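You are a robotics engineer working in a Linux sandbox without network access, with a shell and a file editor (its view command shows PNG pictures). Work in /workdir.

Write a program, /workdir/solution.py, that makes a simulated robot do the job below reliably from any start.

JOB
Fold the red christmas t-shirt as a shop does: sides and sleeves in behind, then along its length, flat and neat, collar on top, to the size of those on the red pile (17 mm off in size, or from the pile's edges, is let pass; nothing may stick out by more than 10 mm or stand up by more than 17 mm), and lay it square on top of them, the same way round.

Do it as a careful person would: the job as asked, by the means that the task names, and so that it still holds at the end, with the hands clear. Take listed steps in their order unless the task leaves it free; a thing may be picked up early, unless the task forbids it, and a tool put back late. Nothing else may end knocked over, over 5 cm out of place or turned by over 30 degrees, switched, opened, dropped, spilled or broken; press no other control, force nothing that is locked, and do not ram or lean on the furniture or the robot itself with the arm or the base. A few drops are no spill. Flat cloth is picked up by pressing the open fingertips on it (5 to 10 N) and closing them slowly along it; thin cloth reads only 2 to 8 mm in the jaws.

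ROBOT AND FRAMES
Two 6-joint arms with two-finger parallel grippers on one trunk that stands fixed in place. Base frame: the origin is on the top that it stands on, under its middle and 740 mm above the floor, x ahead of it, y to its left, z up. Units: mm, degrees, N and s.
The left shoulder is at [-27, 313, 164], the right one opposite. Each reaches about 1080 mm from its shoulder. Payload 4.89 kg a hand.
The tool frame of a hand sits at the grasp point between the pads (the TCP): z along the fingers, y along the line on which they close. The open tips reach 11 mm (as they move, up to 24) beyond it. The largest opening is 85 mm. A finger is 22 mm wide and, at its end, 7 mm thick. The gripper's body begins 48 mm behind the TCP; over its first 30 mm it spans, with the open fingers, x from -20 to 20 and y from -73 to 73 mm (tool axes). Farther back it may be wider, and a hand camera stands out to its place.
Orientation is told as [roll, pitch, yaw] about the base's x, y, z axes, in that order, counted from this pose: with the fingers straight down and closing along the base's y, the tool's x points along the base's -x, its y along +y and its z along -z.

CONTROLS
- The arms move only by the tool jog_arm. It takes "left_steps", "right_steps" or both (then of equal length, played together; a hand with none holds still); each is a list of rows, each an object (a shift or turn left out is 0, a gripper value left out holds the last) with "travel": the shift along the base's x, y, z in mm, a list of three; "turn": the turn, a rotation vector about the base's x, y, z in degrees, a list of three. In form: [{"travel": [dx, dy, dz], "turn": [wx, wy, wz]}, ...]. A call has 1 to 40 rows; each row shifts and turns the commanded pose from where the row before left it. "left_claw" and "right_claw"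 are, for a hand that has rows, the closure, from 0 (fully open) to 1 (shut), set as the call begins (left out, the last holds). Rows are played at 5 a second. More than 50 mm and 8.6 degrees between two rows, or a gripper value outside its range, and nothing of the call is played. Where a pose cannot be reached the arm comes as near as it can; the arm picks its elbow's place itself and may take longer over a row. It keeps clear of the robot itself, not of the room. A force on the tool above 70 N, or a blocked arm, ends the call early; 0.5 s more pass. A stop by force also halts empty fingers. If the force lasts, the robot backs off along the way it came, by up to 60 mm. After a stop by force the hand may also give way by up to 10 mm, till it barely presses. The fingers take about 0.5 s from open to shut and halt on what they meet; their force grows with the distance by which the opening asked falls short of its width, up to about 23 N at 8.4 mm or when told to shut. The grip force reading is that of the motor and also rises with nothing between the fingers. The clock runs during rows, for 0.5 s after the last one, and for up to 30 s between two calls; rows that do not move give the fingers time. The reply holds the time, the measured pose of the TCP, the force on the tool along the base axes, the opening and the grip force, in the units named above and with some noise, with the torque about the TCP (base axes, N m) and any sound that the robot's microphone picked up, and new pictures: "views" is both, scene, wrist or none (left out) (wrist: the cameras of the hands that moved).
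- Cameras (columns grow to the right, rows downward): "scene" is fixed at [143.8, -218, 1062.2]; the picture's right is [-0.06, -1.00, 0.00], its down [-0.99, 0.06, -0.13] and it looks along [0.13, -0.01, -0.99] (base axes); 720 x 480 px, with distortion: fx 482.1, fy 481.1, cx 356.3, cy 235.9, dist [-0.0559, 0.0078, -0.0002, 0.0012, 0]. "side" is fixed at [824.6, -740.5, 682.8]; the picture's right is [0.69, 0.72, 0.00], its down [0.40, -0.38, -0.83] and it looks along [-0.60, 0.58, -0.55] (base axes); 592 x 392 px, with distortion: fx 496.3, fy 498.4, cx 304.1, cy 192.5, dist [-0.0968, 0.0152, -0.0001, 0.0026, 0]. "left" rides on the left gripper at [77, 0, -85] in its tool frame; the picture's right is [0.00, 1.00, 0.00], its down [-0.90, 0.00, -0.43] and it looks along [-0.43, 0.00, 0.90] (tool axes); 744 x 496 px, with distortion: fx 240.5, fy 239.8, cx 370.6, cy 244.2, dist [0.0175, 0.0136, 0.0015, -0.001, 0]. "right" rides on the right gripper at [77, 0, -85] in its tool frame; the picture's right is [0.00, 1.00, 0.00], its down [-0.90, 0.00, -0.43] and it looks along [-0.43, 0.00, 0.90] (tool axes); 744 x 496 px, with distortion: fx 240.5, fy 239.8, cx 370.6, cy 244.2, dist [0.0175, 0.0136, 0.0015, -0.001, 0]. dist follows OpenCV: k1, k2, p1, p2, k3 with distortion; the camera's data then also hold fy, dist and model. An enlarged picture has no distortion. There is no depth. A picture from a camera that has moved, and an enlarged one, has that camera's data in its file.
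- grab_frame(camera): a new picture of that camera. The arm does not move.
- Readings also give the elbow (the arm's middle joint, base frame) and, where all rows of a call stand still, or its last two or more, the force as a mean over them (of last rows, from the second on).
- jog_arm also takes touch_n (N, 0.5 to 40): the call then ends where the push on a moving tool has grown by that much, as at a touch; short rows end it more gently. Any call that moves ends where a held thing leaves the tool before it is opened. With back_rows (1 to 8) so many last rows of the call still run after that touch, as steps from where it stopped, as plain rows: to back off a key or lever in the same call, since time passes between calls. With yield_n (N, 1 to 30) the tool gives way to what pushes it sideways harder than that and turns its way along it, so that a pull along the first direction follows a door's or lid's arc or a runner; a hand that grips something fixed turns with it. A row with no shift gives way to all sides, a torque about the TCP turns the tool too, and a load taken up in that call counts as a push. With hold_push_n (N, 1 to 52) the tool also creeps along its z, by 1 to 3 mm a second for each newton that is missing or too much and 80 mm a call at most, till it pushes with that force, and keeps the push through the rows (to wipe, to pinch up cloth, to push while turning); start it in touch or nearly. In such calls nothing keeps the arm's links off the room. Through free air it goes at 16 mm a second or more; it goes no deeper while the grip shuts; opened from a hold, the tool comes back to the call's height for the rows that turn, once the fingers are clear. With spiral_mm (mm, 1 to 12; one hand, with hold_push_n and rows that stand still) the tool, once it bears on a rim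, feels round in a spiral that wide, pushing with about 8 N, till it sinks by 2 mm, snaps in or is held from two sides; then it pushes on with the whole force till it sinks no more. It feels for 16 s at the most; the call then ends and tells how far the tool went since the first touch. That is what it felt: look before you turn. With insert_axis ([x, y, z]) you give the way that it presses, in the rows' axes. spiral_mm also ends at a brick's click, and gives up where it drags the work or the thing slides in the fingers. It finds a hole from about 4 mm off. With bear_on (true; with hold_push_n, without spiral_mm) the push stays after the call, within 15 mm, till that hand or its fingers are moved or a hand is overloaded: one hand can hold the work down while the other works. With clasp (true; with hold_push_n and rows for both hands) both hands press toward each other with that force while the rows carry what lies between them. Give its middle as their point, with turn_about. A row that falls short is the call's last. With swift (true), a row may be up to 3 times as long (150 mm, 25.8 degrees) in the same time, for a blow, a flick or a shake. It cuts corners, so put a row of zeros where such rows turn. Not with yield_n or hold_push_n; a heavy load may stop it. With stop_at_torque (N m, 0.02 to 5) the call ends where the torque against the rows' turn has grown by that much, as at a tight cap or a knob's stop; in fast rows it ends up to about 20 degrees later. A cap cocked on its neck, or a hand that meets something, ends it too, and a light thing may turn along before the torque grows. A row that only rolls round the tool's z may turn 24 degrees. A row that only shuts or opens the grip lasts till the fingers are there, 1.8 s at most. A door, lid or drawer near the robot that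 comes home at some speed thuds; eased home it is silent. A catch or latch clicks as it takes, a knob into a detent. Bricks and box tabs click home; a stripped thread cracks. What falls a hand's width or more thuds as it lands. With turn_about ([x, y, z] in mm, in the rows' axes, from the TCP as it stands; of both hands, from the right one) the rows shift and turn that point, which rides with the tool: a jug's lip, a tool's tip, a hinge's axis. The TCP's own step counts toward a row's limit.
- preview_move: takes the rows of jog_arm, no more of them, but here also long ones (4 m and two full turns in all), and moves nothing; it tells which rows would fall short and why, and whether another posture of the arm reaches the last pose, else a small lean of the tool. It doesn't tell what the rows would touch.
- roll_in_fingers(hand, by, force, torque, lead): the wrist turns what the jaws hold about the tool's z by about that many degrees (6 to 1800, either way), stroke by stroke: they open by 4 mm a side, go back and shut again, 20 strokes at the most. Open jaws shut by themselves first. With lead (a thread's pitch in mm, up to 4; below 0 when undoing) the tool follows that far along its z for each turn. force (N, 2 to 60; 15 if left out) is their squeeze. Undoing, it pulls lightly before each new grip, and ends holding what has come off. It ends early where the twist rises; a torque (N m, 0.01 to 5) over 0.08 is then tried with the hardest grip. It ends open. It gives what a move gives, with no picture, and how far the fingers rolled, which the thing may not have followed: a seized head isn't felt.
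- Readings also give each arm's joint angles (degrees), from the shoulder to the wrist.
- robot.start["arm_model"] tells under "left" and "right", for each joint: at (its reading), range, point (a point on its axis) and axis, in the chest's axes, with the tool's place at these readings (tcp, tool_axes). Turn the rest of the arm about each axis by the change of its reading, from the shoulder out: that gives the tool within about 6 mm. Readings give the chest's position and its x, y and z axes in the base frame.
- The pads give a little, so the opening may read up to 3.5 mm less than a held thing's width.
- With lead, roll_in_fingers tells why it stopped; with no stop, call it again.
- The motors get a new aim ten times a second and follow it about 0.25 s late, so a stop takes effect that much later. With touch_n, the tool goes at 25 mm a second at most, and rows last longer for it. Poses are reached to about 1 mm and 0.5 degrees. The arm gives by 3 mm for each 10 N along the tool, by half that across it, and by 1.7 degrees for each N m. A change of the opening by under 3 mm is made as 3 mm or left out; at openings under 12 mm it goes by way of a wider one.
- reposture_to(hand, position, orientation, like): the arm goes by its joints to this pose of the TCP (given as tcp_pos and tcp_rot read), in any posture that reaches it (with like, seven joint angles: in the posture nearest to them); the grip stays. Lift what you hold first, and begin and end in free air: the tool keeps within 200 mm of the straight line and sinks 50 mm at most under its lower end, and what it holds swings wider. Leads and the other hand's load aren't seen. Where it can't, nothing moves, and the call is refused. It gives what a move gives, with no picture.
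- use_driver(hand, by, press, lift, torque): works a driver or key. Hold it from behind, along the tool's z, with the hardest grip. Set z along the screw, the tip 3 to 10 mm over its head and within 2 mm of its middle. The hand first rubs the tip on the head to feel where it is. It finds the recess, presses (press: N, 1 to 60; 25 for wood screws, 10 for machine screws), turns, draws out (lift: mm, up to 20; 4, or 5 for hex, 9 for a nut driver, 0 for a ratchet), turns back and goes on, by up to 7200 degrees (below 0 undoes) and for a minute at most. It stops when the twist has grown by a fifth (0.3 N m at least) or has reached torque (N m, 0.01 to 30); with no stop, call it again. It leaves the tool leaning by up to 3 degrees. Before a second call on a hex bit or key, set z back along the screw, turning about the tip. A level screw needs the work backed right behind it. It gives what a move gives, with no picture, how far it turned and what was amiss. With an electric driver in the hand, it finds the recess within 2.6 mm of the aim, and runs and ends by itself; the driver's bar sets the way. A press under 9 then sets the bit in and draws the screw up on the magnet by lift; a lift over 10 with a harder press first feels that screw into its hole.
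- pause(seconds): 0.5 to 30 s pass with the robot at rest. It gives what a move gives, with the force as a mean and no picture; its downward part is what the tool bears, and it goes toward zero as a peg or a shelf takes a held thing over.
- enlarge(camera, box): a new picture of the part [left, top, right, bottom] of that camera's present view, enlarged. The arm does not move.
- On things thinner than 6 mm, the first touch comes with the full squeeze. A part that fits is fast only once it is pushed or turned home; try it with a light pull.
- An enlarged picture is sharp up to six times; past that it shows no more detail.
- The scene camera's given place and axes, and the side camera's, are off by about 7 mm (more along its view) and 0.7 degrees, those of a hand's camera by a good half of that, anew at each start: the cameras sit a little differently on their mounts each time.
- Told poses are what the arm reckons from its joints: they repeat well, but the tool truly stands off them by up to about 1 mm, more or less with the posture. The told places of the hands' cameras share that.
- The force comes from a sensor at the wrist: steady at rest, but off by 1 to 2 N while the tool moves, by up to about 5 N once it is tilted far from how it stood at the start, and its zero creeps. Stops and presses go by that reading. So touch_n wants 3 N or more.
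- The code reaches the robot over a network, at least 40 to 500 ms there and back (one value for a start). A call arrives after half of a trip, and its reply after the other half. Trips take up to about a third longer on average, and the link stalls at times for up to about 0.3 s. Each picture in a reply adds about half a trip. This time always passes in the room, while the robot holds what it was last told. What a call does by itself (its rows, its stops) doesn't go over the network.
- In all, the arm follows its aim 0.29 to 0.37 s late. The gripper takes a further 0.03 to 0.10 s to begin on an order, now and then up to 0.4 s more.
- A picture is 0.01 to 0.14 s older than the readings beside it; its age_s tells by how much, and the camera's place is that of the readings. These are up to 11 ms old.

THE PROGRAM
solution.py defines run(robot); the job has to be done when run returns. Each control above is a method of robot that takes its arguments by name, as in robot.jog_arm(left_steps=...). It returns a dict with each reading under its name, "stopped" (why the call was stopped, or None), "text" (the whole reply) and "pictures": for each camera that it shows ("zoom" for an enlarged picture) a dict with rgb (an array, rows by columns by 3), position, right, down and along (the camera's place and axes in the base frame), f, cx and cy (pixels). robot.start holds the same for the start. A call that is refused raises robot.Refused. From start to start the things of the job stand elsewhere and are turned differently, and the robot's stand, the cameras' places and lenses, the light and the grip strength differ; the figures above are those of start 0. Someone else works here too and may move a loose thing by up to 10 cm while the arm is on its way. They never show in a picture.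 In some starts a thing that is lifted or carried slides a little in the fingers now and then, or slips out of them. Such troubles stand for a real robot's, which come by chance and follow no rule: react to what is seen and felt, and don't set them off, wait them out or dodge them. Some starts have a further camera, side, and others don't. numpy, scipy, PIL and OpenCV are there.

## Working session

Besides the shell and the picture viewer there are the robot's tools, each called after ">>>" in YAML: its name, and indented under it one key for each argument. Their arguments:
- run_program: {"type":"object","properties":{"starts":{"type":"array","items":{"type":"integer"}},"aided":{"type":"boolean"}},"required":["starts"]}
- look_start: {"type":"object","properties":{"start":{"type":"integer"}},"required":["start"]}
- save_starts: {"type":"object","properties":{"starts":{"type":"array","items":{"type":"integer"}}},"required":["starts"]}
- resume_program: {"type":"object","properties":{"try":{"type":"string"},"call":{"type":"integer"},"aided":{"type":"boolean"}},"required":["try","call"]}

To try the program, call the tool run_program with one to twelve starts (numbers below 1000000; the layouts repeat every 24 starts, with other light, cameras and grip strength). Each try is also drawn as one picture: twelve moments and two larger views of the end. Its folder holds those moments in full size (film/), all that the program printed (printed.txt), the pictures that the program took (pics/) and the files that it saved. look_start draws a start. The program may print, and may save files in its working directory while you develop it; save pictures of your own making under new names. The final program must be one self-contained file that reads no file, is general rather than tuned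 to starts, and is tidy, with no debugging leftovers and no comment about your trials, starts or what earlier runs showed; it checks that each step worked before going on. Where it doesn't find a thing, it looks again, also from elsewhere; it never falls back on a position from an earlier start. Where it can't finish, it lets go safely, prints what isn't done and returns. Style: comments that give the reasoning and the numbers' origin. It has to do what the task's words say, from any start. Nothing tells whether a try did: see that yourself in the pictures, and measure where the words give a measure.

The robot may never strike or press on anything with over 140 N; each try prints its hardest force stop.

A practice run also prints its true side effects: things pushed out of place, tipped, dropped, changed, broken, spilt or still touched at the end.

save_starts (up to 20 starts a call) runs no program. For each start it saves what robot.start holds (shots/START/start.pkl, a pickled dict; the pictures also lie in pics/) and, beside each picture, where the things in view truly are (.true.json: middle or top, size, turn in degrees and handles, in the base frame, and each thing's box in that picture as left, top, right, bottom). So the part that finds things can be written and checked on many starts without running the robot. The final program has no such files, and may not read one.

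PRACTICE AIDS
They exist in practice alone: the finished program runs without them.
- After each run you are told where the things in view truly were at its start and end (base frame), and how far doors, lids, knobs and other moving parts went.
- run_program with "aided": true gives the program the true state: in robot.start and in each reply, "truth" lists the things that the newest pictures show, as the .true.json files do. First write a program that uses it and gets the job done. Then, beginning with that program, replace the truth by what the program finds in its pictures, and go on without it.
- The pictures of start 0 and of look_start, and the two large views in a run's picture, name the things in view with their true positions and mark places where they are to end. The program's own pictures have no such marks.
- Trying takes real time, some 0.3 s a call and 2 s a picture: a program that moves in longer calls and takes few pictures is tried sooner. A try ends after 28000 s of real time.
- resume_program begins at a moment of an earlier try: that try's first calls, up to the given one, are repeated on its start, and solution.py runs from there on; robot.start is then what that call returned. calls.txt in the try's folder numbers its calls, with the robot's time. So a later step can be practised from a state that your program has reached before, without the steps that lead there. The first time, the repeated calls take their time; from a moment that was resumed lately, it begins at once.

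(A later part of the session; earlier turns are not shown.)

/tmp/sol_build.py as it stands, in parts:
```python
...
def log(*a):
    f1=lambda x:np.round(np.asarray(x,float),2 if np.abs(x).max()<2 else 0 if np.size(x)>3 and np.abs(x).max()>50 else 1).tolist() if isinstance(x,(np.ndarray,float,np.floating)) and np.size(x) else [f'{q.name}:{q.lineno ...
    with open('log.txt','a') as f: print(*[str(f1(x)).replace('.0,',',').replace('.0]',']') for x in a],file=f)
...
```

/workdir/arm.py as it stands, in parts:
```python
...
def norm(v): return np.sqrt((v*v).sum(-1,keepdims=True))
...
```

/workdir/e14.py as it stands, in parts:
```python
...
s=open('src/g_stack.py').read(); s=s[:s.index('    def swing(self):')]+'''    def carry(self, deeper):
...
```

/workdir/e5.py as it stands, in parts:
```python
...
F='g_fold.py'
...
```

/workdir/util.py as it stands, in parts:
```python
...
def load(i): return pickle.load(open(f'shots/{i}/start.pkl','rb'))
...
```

View /workdir/v/m.png

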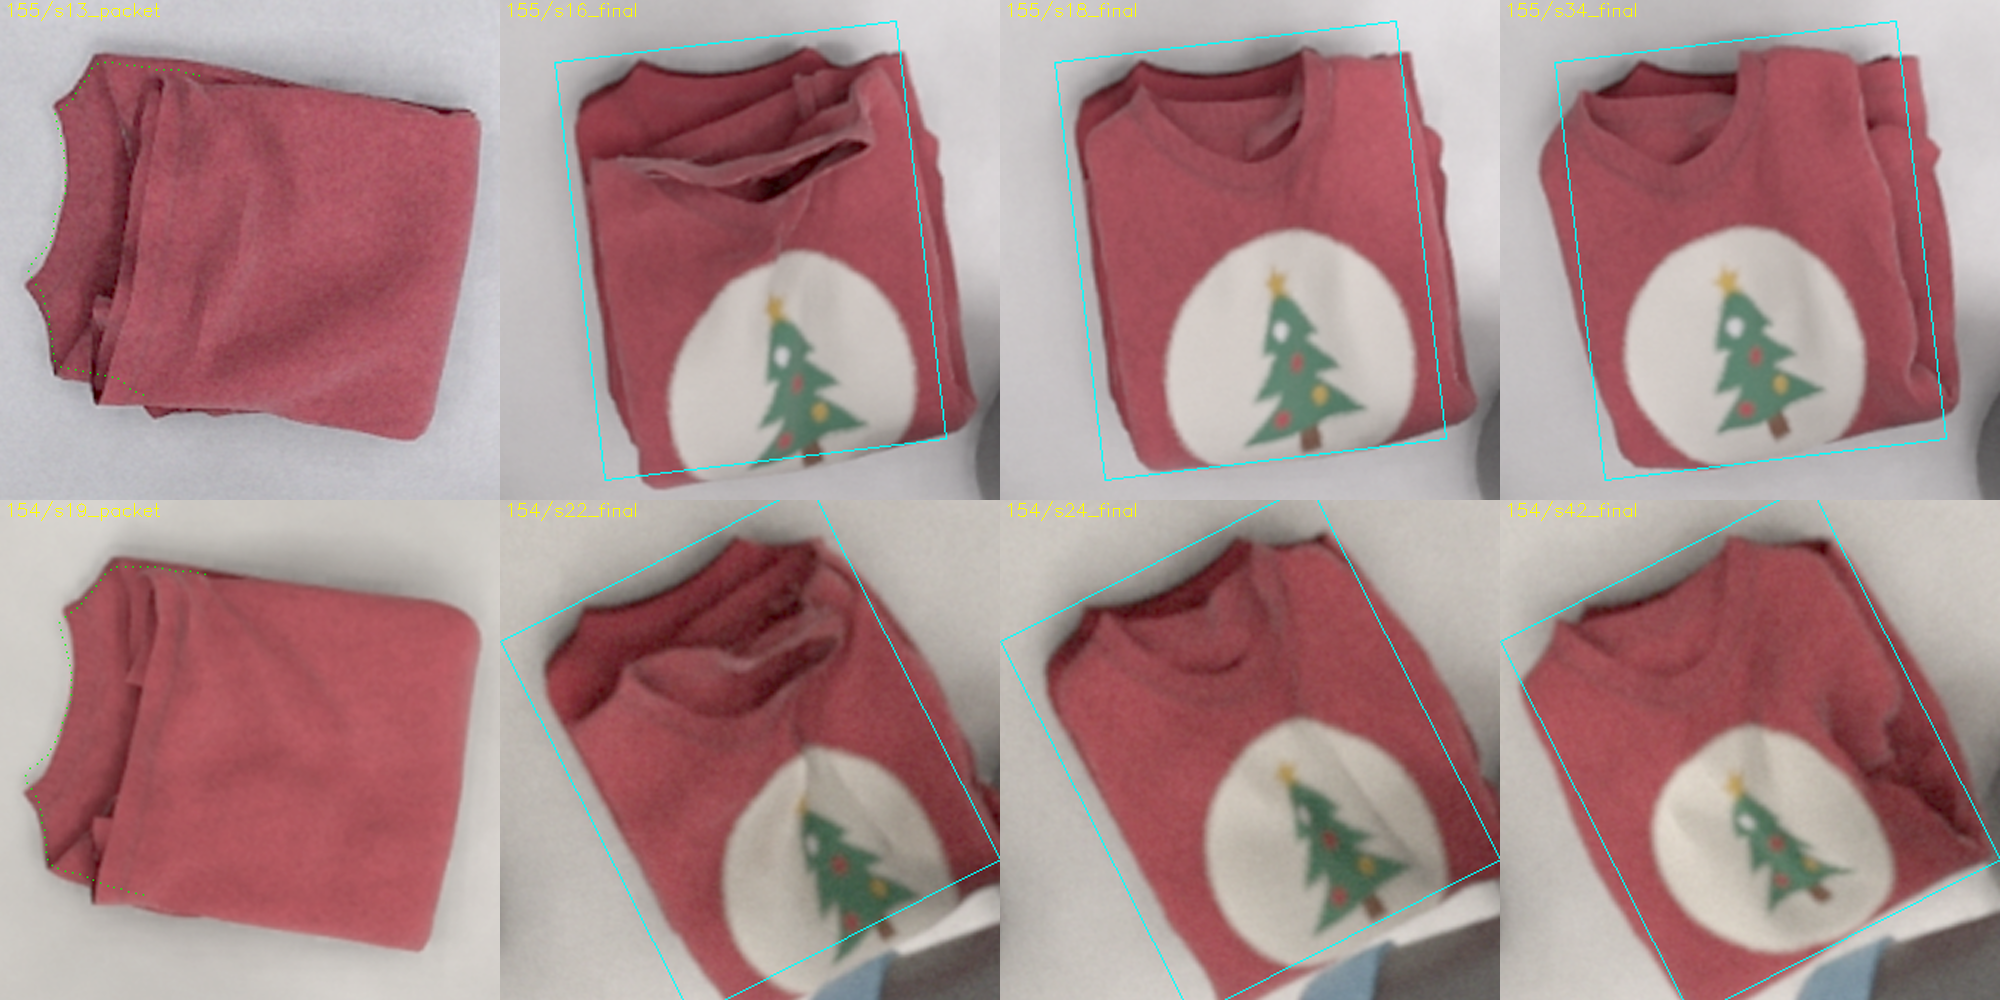

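```bash
cd /workdir && for v in 029 030 031; do echo $v; grep -n "longer\|aside\b.*=\|held - held" src_$v/g_stack.py | cut -c1-190; done; cat > t39.py <<'E'
import sys,glob,re,ast,numpy as np
R=[]
for run in sys.argv[1:]:
  for d in sorted(glob.glob(f'runs/{run}_start*')):
    k=int(d.split('start')[-1]); L=open(d+'/log.txt').read().split('\n'); st={'aside':0}; armed=False
    for i,l in enumerate(L):
        if l.startswith('   holds'): st['holds']=[np.array(ast.literal_eval(x)) for x in re.findall(r'\[.*?\]',l)]
        if l.startswith('behind'): armed=True
        if l.startswith('aside'): st['aside']=float(l.split()[1])
        if l.startswith('carry'): st['lean']=[np.array(ast.literal_eval(x)) for x in re.findall(r'\[\[.*?\]\]',l)]
        if l.startswith('packet'): st['pk']=[np.array(ast.literal_eval(x)) for x in re.findall(r'\[.*?\]',l)]
        if l.startswith('inspect'): st['tree']=(ast.literal_eval((re.findall(r'\[\[.*?\]\]',l) or ['[[0,0]]'])[0]))[0]
        if l.startswith('TRUTH') and armed:
            armed=False; c=np.array(ast.literal_eval(re.search(r'\[\[.*?\]\]',l)[0]),float); f,s,h=st['holds']
            c=c[np.argsort(c[:,1])]; F=c[:2][np.argsort(c[:2,0])]; C=c[2:][np.argsort(c[2:,0])]
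            le=st['lean'][2] if len(st['lean'])>=5 and np.shape(st['lean'][2])==(2,2) else np.zeros((2,2))
            FA=k%24 in (0,1,2,3,4,6,7,12,19,21)
            r=dict(run=int(run),k=k,A=FA,dsh=(s-h)[0]-(s-h)[1],dlen=(s-f)[0]-(s-f)[1],ds=s[0]-s[1],df=f[0]-f[1],shR=(s-h)[0],shL=(s-h)[1],aside=st['aside'],leanu=le[:,0].mean(),dlw=le[1,1]-le[0,1],fu=F[:,0].mean(),cu=C[:,0].mean(),tu=st['tree'][0],fskew=F[1,1]-F[0,1],cskew=C[1,1]-C[0,1])
            R.append(r); print(*[f'{a}={b:.0f}' for a,b in r.items()])
import pickle; pickle.dump(R,open('/tmp/R.pkl','wb'))
E
python3 t39.py 029 030 031 032
```

```text
029
69:        way += [both(pile(-1.03 * columns, held - held.mean() + back + w), top + z, yaw + turn, give=give)
121:        aside = P["aside"] * np.mean((pinches @ pile.right) * (pinches * way[7, :, 4:6]).sum(1))
030
77:        way += [both(pile(-1.03 * columns, held - held.mean() + back + w), top + z, yaw + turn, give=give)
129:        aside = np.mean((pinches @ pile.right) * (pinches * leans).sum(1))
031
74:        way += [both(pile(-1.03 * columns, held - held.mean() + back + w), top + z, yaw + turn, give=give)
127:        aside = np.mean((pinches @ pile.right) * (pinches * way[7, :, 4:6]).sum(1))
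run=29 k=72 A=1 dsh=-6 dlen=-13 ds=-8 df=5 shR=27 shL=33 aside=-22 leanu=-22 dlw=18 fu=1 cu=-6 tu=-6 fskew=1 cskew=12
run=29 k=73 A=1 dsh=7 dlen=2 ds=1 df=-1 shR=22 shL=14 aside=-5 leanu=-5 dlw=21 fu=12 cu=-6 tu=6 fskew=18 cskew=9
run=29 k=74 A=1 dsh=-2 dlen=-8 ds=-11 df=-3 shR=26 shL=28 aside=-0 leanu=-0 dlw=5 fu=22 cu=-6 tu=10 fskew=5 cskew=10
run=29 k=77 A=0 dsh=20 dlen=16 ds=13 df=-3 shR=47 shL=27 aside=-15 leanu=-14 dlw=-9 fu=-7 cu=-6 tu=13 fskew=13 cskew=-1
run=29 k=80 A=0 dsh=27 dlen=3 ds=-1 df=-4 shR=39 shL=12 aside=-7 leanu=-6 dlw=-33 fu=-4 cu=-4 tu=-1 fskew=-9 cskew=22
run=29 k=83 A=0 dsh=14 dlen=13 ds=11 df=-2 shR=31 shL=17 aside=-14 leanu=-14 dlw=-57 fu=-12 cu=-4 tu=-0 fskew=-2 cskew=2
run=29 k=86 A=0 dsh=-3 dlen=-6 ds=-5 df=0 shR=29 shL=32 aside=-18 leanu=-17 dlw=15 fu=-1 cu=-2 tu=-5 fskew=16 cskew=-11
run=29 k=91 A=1 dsh=-3 dlen=2 ds=1 df=-0 shR=45 shL=48 aside=-0 leanu=0 dlw=3 fu=-19 cu=-4 tu=-23 fskew=-2 cskew=-19
run=30 k=101 A=0 dsh=17 dlen=14 ds=12 df=-3 shR=34 shL=17 aside=-15 leanu=-14 dlw=2 fu=-12 cu=-0 tu=-1 fskew=7 cskew=1
run=30 k=102 A=1 dsh=4 dlen=0 ds=-6 df=-7 shR=37 shL=33 aside=-2 leanu=-2 dlw=-4 fu=-6 cu=-1 tu=-9 fskew=-10 cskew=-5
run=30 k=104 A=0 dsh=34 dlen=18 ds=16 df=-1 shR=58 shL=24 aside=-7 leanu=-8 dlw=-34 fu=12 cu=-8 tu=25 fskew=36 cskew=36
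run=30 k=109 A=0 dsh=25 dlen=13 ds=14 df=1 shR=53 shL=28 aside=-8 leanu=-8 dlw=40 fu=-9 cu=-9 tu=3 fskew=14 cskew=-7
run=30 k=110 A=0 dsh=2 dlen=-10 ds=-11 df=-1 shR=16 shL=14 aside=-17 leanu=-16 dlw=17 fu=1 cu=-12 tu=-9 fskew=5 cskew=-2
run=30 k=112 A=0 dsh=19 dlen=11 ds=5 df=-6 shR=33 shL=14 aside=-40 leanu=-36 dlw=-44 fu=-11 cu=-2 tu=-1 fskew=0 cskew=-11
run=30 k=117 A=1 dsh=3 dlen=2 ds=-1 df=-3 shR=16 shL=13 aside=-0 leanu=-0 dlw=14 fu=4 cu=4 tu=-5 fskew=3 cskew=2
run=30 k=96 A=1 dsh=16 dlen=-0 ds=-1 df=-1 shR=21 shL=5 aside=-28 leanu=-27 dlw=-17 fu=-15 cu=-1 tu=-14 fskew=-23 cskew=-23
run=30 k=99 A=1 dsh=18 dlen=1 ds=2 df=1 shR=26 shL=8 aside=-15 leanu=-14 dlw=11 fu=0 cu=-3 tu=-4 fskew=-4 cskew=-6
run=31 k=120 A=1 dsh=13 dlen=11 ds=9 df=-1 shR=24 shL=11 aside=-28 leanu=-28 dlw=-16 fu=-20 cu=-3 tu=-12 fskew=-22 cskew=-19
run=31 k=124 A=1 dsh=-6 dlen=-12 ds=-11 df=1 shR=34 shL=40 aside=-0 leanu=0 dlw=10 fu=17 cu=-4 tu=3 fskew=18 cskew=19
run=31 k=125 A=0 dsh=19 dlen=18 ds=15 df=-3 shR=39 shL=20 aside=-15 leanu=-14 dlw=-7 fu=0 cu=-2 tu=17 fskew=10 cskew=4
run=31 k=128 A=0 dsh=21 dlen=12 ds=18 df=6 shR=38 shL=17 aside=-8 leanu=-8 dlw=-35 fu=8 cu=-10 tu=19 fskew=43 cskew=19
run=31 k=130 A=0 dsh=40 dlen=23 ds=22 df=-0 shR=55 shL=16 aside=-15 leanu=-22 dlw=-56 fu=6 cu=-8 tu=33 fskew=25 cskew=36
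run=31 k=136 A=0 dsh=-0 dlen=6 ds=4 df=-2 shR=24 shL=24 aside=-63 leanu=-64 dlw=112 fu=-30 cu=2 tu=-24 fskew=3 cskew=-21
run=31 k=137 A=0 dsh=5 dlen=14 ds=14 df=-0 shR=42 shL=37 aside=-9 leanu=-8 dlw=-40 fu=-2 cu=-10 tu=13 fskew=18 cskew=44
run=31 k=139 A=1 dsh=26 dlen=9 ds=6 df=-3 shR=43 shL=17 aside=-1 leanu=-1 dlw=7 fu=-7 cu=0 tu=-6 fskew=-2 cskew=-4
run=31 k=142 A=0 dsh=17 dlen=9 ds=11 df=2 shR=41 shL=24 aside=-6 leanu=-6 dlw=-30 fu=-13 cu=-3 tu=-1 fskew=5 cskew=13
run=32 k=148 A=1 dsh=11 dlen=6 ds=1 df=-5 shR=27 shL=16 aside=-0 leanu=0 dlw=11 fu=8 cu=-4 tu=3 fskew=11 cskew=9
run=32 k=151 A=1 dsh=22 dlen=11 ds=10 df=-2 shR=36 shL=13 aside=-0 leanu=-0 dlw=8 fu=-4 cu=8 tu=-8 fskew=-10 cskew=-16
run=32 k=152 A=0 dsh=37 dlen=8 ds=-1 df=-9 shR=64 shL=27 aside=-4 leanu=-6 dlw=-36 fu=-2 cu=2 tu=-2 fskew=20 cskew=7
run=32 k=153 A=0 dsh=19 dlen=17 ds=7 df=-10 shR=36 shL=17 aside=-6 leanu=-10 dlw=-46 fu=2 cu=2 tu=1 fskew=10 cskew=-6
run=32 k=154 A=0 dsh=-4 dlen=-3 ds=-1 df=2 shR=43 shL=47 aside=-8 leanu=-18 dlw=-49 fu=15 cu=-4 tu=16 fskew=32 cskew=33
run=32 k=155 A=0 dsh=-11 dlen=-14 ds=-10 df=3 shR=37 shL=48 aside=-8 leanu=-12 dlw=-55 fu=24 cu=4 tu=17 fskew=14 cskew=50
run=32 k=155 A=0 dsh=23 dlen=14 ds=8 df=-6 shR=36 shL=14 aside=-9 leanu=-13 dlw=-55 fu=-4 cu=0 tu=4 fskew=0 cskew=2
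run=32 k=156 A=1 dsh=19 dlen=6 ds=6 df=-1 shR=32 shL=13 aside=-1 leanu=-2 dlw=1 fu=-6 cu=0 tu=-8 fskew=-7 cskew=-19
run=32 k=158 A=0 dsh=-1 dlen=6 ds=7 df=1 shR=35 shL=36 aside=-12 leanu=-18 dlw=13 fu=5 cu=-2 tu=10 fskew=4 cskew=12
run=32 k=158 A=0 dsh=15 dlen=18 ds=18 df=-1 shR=36 shL=22 aside=-9 leanu=-14 dlw=-14 fu=2 cu=6 tu=16 fskew=-14 cskew=0
run=32 k=159 A=0 dsh=15 dlen=6 ds=5 df=-2 shR=54 shL=39 aside=-5 leanu=-8 dlw=-50 fu=2 cu=-9 tu=6 fskew=-4 cskew=43
run=32 k=162 A=0 dsh=29 dlen=12 ds=9 df=-3 shR=55 shL=26 aside=-4 leanu=-6 dlw=-30 fu=-2 cu=-2 tu=5 fskew=17 cskew=3
run=32 k=163 A=1 dsh=23 dlen=11 ds=8 df=-3 shR=35 shL=12 aside=-0 leanu=0 dlw=7 fu=-10 cu=4 tu=-3 fskew=-13 cskew=-17
```

```bash
cd /workdir && cat > t40.py <<'E'
import pickle,numpy as np,itertools
R=pickle.load(open('/tmp/R.pkl','rb'))
for r in R:
    r['dz']=r['ds']/3*(r['run']==32); r['dw']=r['ds']*(1/3 if r['run']==32 else 1); r['one']=1; r['B']=1-r['A']; r['rot']=r['fu']-r['cu']
def fit(y,xs,rows=R):
    X=np.array([[r[x] for x in xs] for r in rows],float); Y=np.array([r[y] for r in rows],float)
    b=np.linalg.lstsq(X,Y,rcond=None)[0]; H=X@np.linalg.pinv(X); e=(Y-X@b); loo=e/(1-np.diag(H)); se=np.sqrt(np.diag(np.linalg.inv(X.T@X))*(e@e)/(len(Y)-len(xs)))
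    return np.sqrt((loo**2).mean()),' '.join(f'{x}={v:.2f}±{s:.2f}' for x,v,s in zip(xs,b,se))
for y in ('fu','tu','fskew','cskew'):
    print(y,'sd',np.std([r[y] for r in R]).round(1),'sd32',np.std([r[y] for r in R if r['run']==32]).round(1),'mean32',np.mean([r[y] for r in R if r['run']==32]).round(1))
    res=[fit(y,['one',*c]) for n in (1,2,3,4) for c in itertools.combinations(['dsh','dlen','ds','df','shL','aside','leanu','dlw','dz','dw','B'],n)]
    for e,s in sorted(res)[:5]: print('  ',round(e,1),s)
E
python3 t40.py
```

```text
fu sd 11.2 sd32 8.5 mean32 2.4
   9.0 one=3.81±2.20 dlen=-0.48±0.15 aside=1.56±0.57 leanu=-1.21±0.57 dlw=-0.07±0.05
   9.0 one=3.21±2.42 dlen=-0.57±0.17 aside=0.47±0.13 dlw=-0.06±0.05 B=5.91±3.58
   9.1 one=2.96±2.36 dlen=-0.52±0.16 aside=1.53±0.57 leanu=-1.07±0.60 B=5.08±3.44
   9.2 one=3.33±2.43 dlen=-0.55±0.16 aside=0.54±0.12 B=7.63±3.23
   9.2 one=4.76±2.18 dlen=-0.33±0.17 aside=1.97±0.55 leanu=-1.55±0.55 dz=-1.31±1.06
tu sd 12.1 sd32 8.4 mean32 4.5
   9.3 one=-1.05±2.61 df=0.96±0.45 aside=0.30±0.14 dlw=-0.11±0.05 B=11.10±3.58
   9.6 one=-1.26±2.67 df=0.99±0.46 leanu=0.26±0.15 dlw=-0.12±0.05 B=11.00±3.76
   9.7 one=-2.18±2.51 aside=0.32±0.14 dlw=-0.08±0.05 dw=0.44±0.20 B=8.70±3.76
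   9.7 one=-0.75±2.20 aside=1.75±0.60 leanu=-1.58±0.60 dlw=-0.09±0.05 dw=0.60±0.19
   9.8 one=-0.79±2.58 df=0.73±0.45 aside=0.43±0.12 dw=0.43±0.20 B=11.57±3.39
fskew sd 14.5 sd32 13.6 mean32 4.6
   12.0 one=3.09±3.27 aside=0.55±0.18 dlw=0.09±0.07 dz=-4.09±1.26 B=19.36±4.50
   12.3 one=2.66±3.34 leanu=0.50±0.19 dlw=0.07±0.07 dz=-3.84±1.28 B=19.53±4.74
   12.4 one=2.65±3.29 aside=0.43±0.16 dz=-3.88±1.27 B=16.28±3.93
   12.5 one=2.36±3.34 leanu=0.41±0.17 dz=-3.71±1.28 B=16.89±4.10
   12.6 one=2.88±3.30 ds=0.27±0.25 aside=0.43±0.16 dz=-4.48±1.38 B=14.44±4.30
cskew sd 18.9 sd32 21.3 mean32 7.8
   13.9 one=3.32±3.86 aside=3.08±0.92 leanu=-2.47±0.96 dz=-5.70±1.50 B=15.33±5.04
   14.3 one=5.28±4.07 df=1.42±0.70 aside=0.76±0.19 dz=-4.32±1.56 B=20.95±4.75
   14.6 one=-7.76±5.88 df=1.20±0.72 shL=0.56±0.21 dlw=-0.30±0.07 dz=-2.10±1.55
   14.7 one=-9.48±6.37 dlen=-1.07±0.49 shL=0.60±0.22 dlw=-0.28±0.07 dw=1.27±0.53
   14.7 one=5.18±4.08 dlen=-1.77±0.46 aside=0.75±0.19 dw=1.62±0.54 B=21.97±5.23/workdir/t40.py:7: RuntimeWarning: invalid value encountered in sqrt
  b=np.linalg.lstsq(X,Y,rcond=None)[0]; H=X@np.linalg.pinv(X); e=(Y-X@b); loo=e/(1-np.diag(H)); se=np.sqrt(np.diag(np.linalg.inv(X.T@X))*(e@e)/(len(Y)-len(xs)))
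```

```bash
cd /workdir && cat >> t40.py <<'E'
print('----')
for r in R: r['ez']=r['dz']-r['dlen']; r['ew']=r['dw']-r['ds']; r['sk']=(r['fskew']+r['cskew'])/2; r['rot']=r['fu']-r['cu']; r['dlwc']=np.clip(r['dlw'],-60,20)
G=[r for r in R if r['k']!=136]
for y in ('fu','tu','sk','fskew','cskew'):
    print(y)
    for xs in (['ez','aside','leanu'],['ez','aside','leanu','B'],['ez','aside','leanu','dlw'],['ez','ew','aside','leanu','dlw'],['ez','ew','aside','leanu','B'],['ez','ew','aside','B'],['ew','aside','B'],['ew','aside','dlw'],['ew','aside','B','dlw'],['ew','aside','dlw','shL','shR']):
        e,s=fit(y,['one',*xs],G); print('  ',round(e,1),s)
E
python3 t40.py 2>/dev/null | sed -n '/----/,$p'
```

```text
----
fu
   9.2 one=2.88±2.38 ez=0.43±0.16 aside=1.74±0.54 leanu=-1.50±0.56
   9.2 one=1.72±2.52 ez=0.52±0.18 aside=1.47±0.58 leanu=-1.14±0.62 B=4.63±3.57
   9.2 one=3.06±2.40 ez=0.48±0.17 aside=1.55±0.60 leanu=-1.27±0.64 dlw=-0.05±0.06
   9.2 one=3.64±2.41 ez=0.38±0.19 ew=0.72±0.53 aside=1.82±0.62 leanu=-1.51±0.65 dlw=-0.02±0.07
   9.1 one=2.56±2.56 ez=0.44±0.19 ew=0.68±0.51 aside=1.68±0.59 leanu=-1.33±0.63 B=3.82±3.58
   9.5 one=3.02±2.69 ez=0.52±0.19 ew=0.44±0.52 aside=0.47±0.17 B=7.33±3.33
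   10.4 one=2.94±2.93 ew=0.89±0.53 aside=0.49±0.19 B=3.67±3.32
   10.5 one=4.21±2.57 ew=0.84±0.54 aside=0.46±0.18 dlw=-0.05±0.06
   10.7 one=3.01±2.99 ew=0.89±0.54 aside=0.49±0.19 B=3.25±4.05 dlw=-0.01±0.07
   10.4 one=7.14±6.98 ew=0.51±0.56 aside=0.46±0.20 dlw=-0.09±0.07 shL=0.27±0.16 shR=-0.27±0.17
tu
   10.2 one=-2.56±2.63 ez=-0.46±0.18 aside=2.10±0.60 leanu=-2.16±0.62
   9.8 one=-4.68±2.67 ez=-0.29±0.19 aside=1.60±0.61 leanu=-1.51±0.66 B=8.45±3.78
   10.2 one=-2.33±2.66 ez=-0.40±0.19 aside=1.86±0.66 leanu=-1.87±0.70 dlw=-0.06±0.07
   10.2 one=-1.57±2.63 ez=-0.53±0.20 ew=0.94±0.58 aside=2.22±0.68 leanu=-2.20±0.72 dlw=-0.03±0.07
   9.7 one=-3.66±2.69 ez=-0.39±0.19 ew=0.82±0.53 aside=1.86±0.62 leanu=-1.74±0.66 B=7.46±3.76
   10.6 one=-3.06±2.92 ez=-0.29±0.21 ew=0.51±0.56 aside=0.28±0.18 B=12.06±3.62
   10.2 one=-3.01±2.96 ew=0.26±0.54 aside=0.27±0.19 B=14.11±3.35
   11.6 one=1.76±2.85 ew=0.06±0.60 aside=0.16±0.20 dlw=-0.19±0.07
   10.4 one=-2.66±2.98 ew=0.22±0.54 aside=0.27±0.19 B=11.90±4.03 dlw=-0.07±0.07
   12.1 one=-9.84±7.90 ew=0.04±0.63 aside=0.03±0.22 dlw=-0.13±0.08 shL=0.04±0.18 shR=0.27±0.20
sk
   15.0 one=5.09±3.91 ez=-0.07±0.26 aside=2.39±0.89 leanu=-2.21±0.92
   13.3 one=0.48±3.60 ez=0.31±0.25 aside=1.29±0.83 leanu=-0.80±0.88 B=18.34±5.10
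   14.3 one=5.91±3.72 ez=0.15±0.27 aside=1.54±0.93 leanu=-1.19±0.99 dlw=-0.22±0.10
   12.2 one=7.97±3.24 ez=-0.20±0.25 ew=2.55±0.71 aside=2.50±0.84 leanu=-2.07±0.88 dlw=-0.13±0.09
   10.8 one=3.54±3.05 ez=-0.01±0.22 ew=2.47±0.60 aside=2.07±0.70 leanu=-1.48±0.74 B=15.38±4.25
   11.1 one=4.06±3.17 ez=0.08±0.22 ew=2.21±0.61 aside=0.72±0.20 B=19.28±3.93
   10.6 one=4.04±3.13 ew=2.28±0.57 aside=0.72±0.20 B=18.71±3.55
   12.7 one=10.42±3.20 ew=2.02±0.67 aside=0.59±0.23 dlw=-0.25±0.07
   10.8 one=4.48±3.13 ew=2.22±0.57 aside=0.73±0.20 B=16.01±4.24 dlw=-0.09±0.08
   12.3 one=-7.66±8.41 ew=1.68±0.67 aside=0.35±0.24 dlw=-0.18±0.08 shL=0.32±0.19 shR=0.25±0.21
fskew
   15.7 one=5.52±4.05 ez=-0.22±0.27 aside=1.46±0.92 leanu=-1.24±0.95
   14.3 one=1.23±3.86 ez=0.14±0.27 aside=0.44±0.89 leanu=0.07±0.95 B=17.09±5.47
   15.9 one=5.82±4.09 ez=-0.14±0.30 aside=1.15±1.02 leanu=-0.87±1.09 dlw=-0.08±0.11
   14.1 one=7.92±3.67 ez=-0.50±0.28 ew=2.59±0.80 aside=2.13±0.95 leanu=-1.76±1.00 dlw=0.01±0.10
   12.9 one=3.99±3.52 ez=-0.15±0.25 ew=2.23±0.69 aside=1.14±0.81 leanu=-0.54±0.86 B=14.42±4.90
   12.3 one=4.18±3.47 ez=-0.12±0.25 ew=2.13±0.67 aside=0.65±0.22 B=15.86±4.31
   11.9 one=4.20±3.43 ew=2.03±0.63 aside=0.64±0.22 B=16.70±3.89
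   14.3 one=10.75±3.59 ew=1.82±0.75 aside=0.47±0.26 dlw=-0.13±0.08
   12.0 one=3.92±3.49 ew=2.06±0.63 aside=0.64±0.22 B=18.41±4.72 dlw=0.06±0.08
   13.9 one=-9.66±9.57 ew=1.74±0.76 aside=0.24±0.27 dlw=-0.03±0.09 shL=0.12±0.22 shR=0.45±0.24
cskew
   18.3 one=4.66±4.80 ez=0.08±0.33 aside=3.31±1.10 leanu=-3.17±1.13
   17.0 one=-0.26±4.63 ez=0.48±0.32 aside=2.14±1.06 leanu=-1.67±1.14 B=19.58±6.57
   16.6 one=6.00±4.31 ez=0.44±0.31 aside=1.93±1.08 leanu=-1.52±1.14 dlw=-0.36±0.12
   15.2 one=8.02±3.96 ez=0.09±0.31 ew=2.51±0.87 aside=2.87±1.03 leanu=-2.37±1.08 dlw=-0.27±0.11
   14.8 one=3.10±4.20 ez=0.13±0.30 ew=2.71±0.83 aside=2.99±0.97 leanu=-2.41±1.02 B=16.33±5.85
   15.8 one=3.94±4.46 ez=0.28±0.32 ew=2.28±0.86 aside=0.80±0.28 B=22.70±5.53
   15.4 one=3.89±4.44 ew=2.53±0.81 aside=0.81±0.28 B=20.72±5.04
   15.9 one=10.08±3.90 ew=2.21±0.82 aside=0.70±0.28 dlw=-0.37±0.09
   14.9 one=5.04±4.23 ew=2.38±0.77 aside=0.82±0.27 B=13.61±5.73 dlw=-0.23±0.10
   15.5 one=-5.65±10.33 ew=1.62±0.82 aside=0.46±0.29 dlw=-0.33±0.10 shL=0.51±0.23 shR=0.04±0.26
```

```bash
cd /workdir && python3 - <<'E'
import glob,re,ast,numpy as np
n=0
for d in sorted(glob.glob('runs/02[4-9]_start*')+glob.glob('runs/03[0-2]_start*')):
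    try: L=open(d+'/log.txt').read().split('\n')
    except: continue
    P=[ast.literal_eval(re.search(r'\[.*?\]',l)[0]) for l in L if l.startswith('pile ')]
    n+=len(P)>1
    if len(P)>1 and np.ptp(P,axis=0).max()>4: print(d,P)
    prev=None; last=''
    for i,l in enumerate(L):
        if l.startswith('    T ') and 'look' in L[i-1][:30]:
            c=np.array(ast.literal_eval(re.search(r'\[\[.*?\]\]',l)[0]))
            if prev is not None and np.linalg.norm(c-prev,axis=1).min()>25 and prev[:,2].max()<45: print(d,'shirt jumped',L[i-1][:30],(c-prev).mean(0).round())
        if l.startswith('    T '): prev=np.array(ast.literal_eval(re.search(r'\[\[.*?\]\]',l)[0]))
print(n)
E
grep -h "^arc" runs/032_start{153,154,155,159,152}/log.txt
```

```text
runs/029_start91 [[298.1, 215.7], [297.7, 227.9]]
73
arc 90.6 374.3 418.8 0.66 [-2, 428.1] 0.07
arc 90.6 374.3 418.8 0.65 [4.8, 429.8] -0.1
arc 90.7 361.4 412.2 0.59 [-13, 435.7] 4.3
arc 90.7 361.4 412.2 0.51 [8, 436.1] -0.38
arc 163.6 363.5 419.5 0.84 [11.7, 428.7] -1.94
arc 157.2 361.6 418.6 0.8 [9.5, 427] -3.5
arc 125.3 364.4 416.7 0.8 [-3.7, 425.9] -2.6
arc 120.9 375.4 420.1 0.79 [4.4, 420.8] 1.14
arc 140.8 380.2 433.0 0.97 [3.9, 423.6] -0.76
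arc 122.6 358.5 413.6 0.8 [15.4, 425] -0.05
arc 142.4 365.5 421.4 0.81 [13.9, 421.9] -2.5
arc 126.9 365.8 422.8 0.82 [10.7, 423.1] -1.29
```

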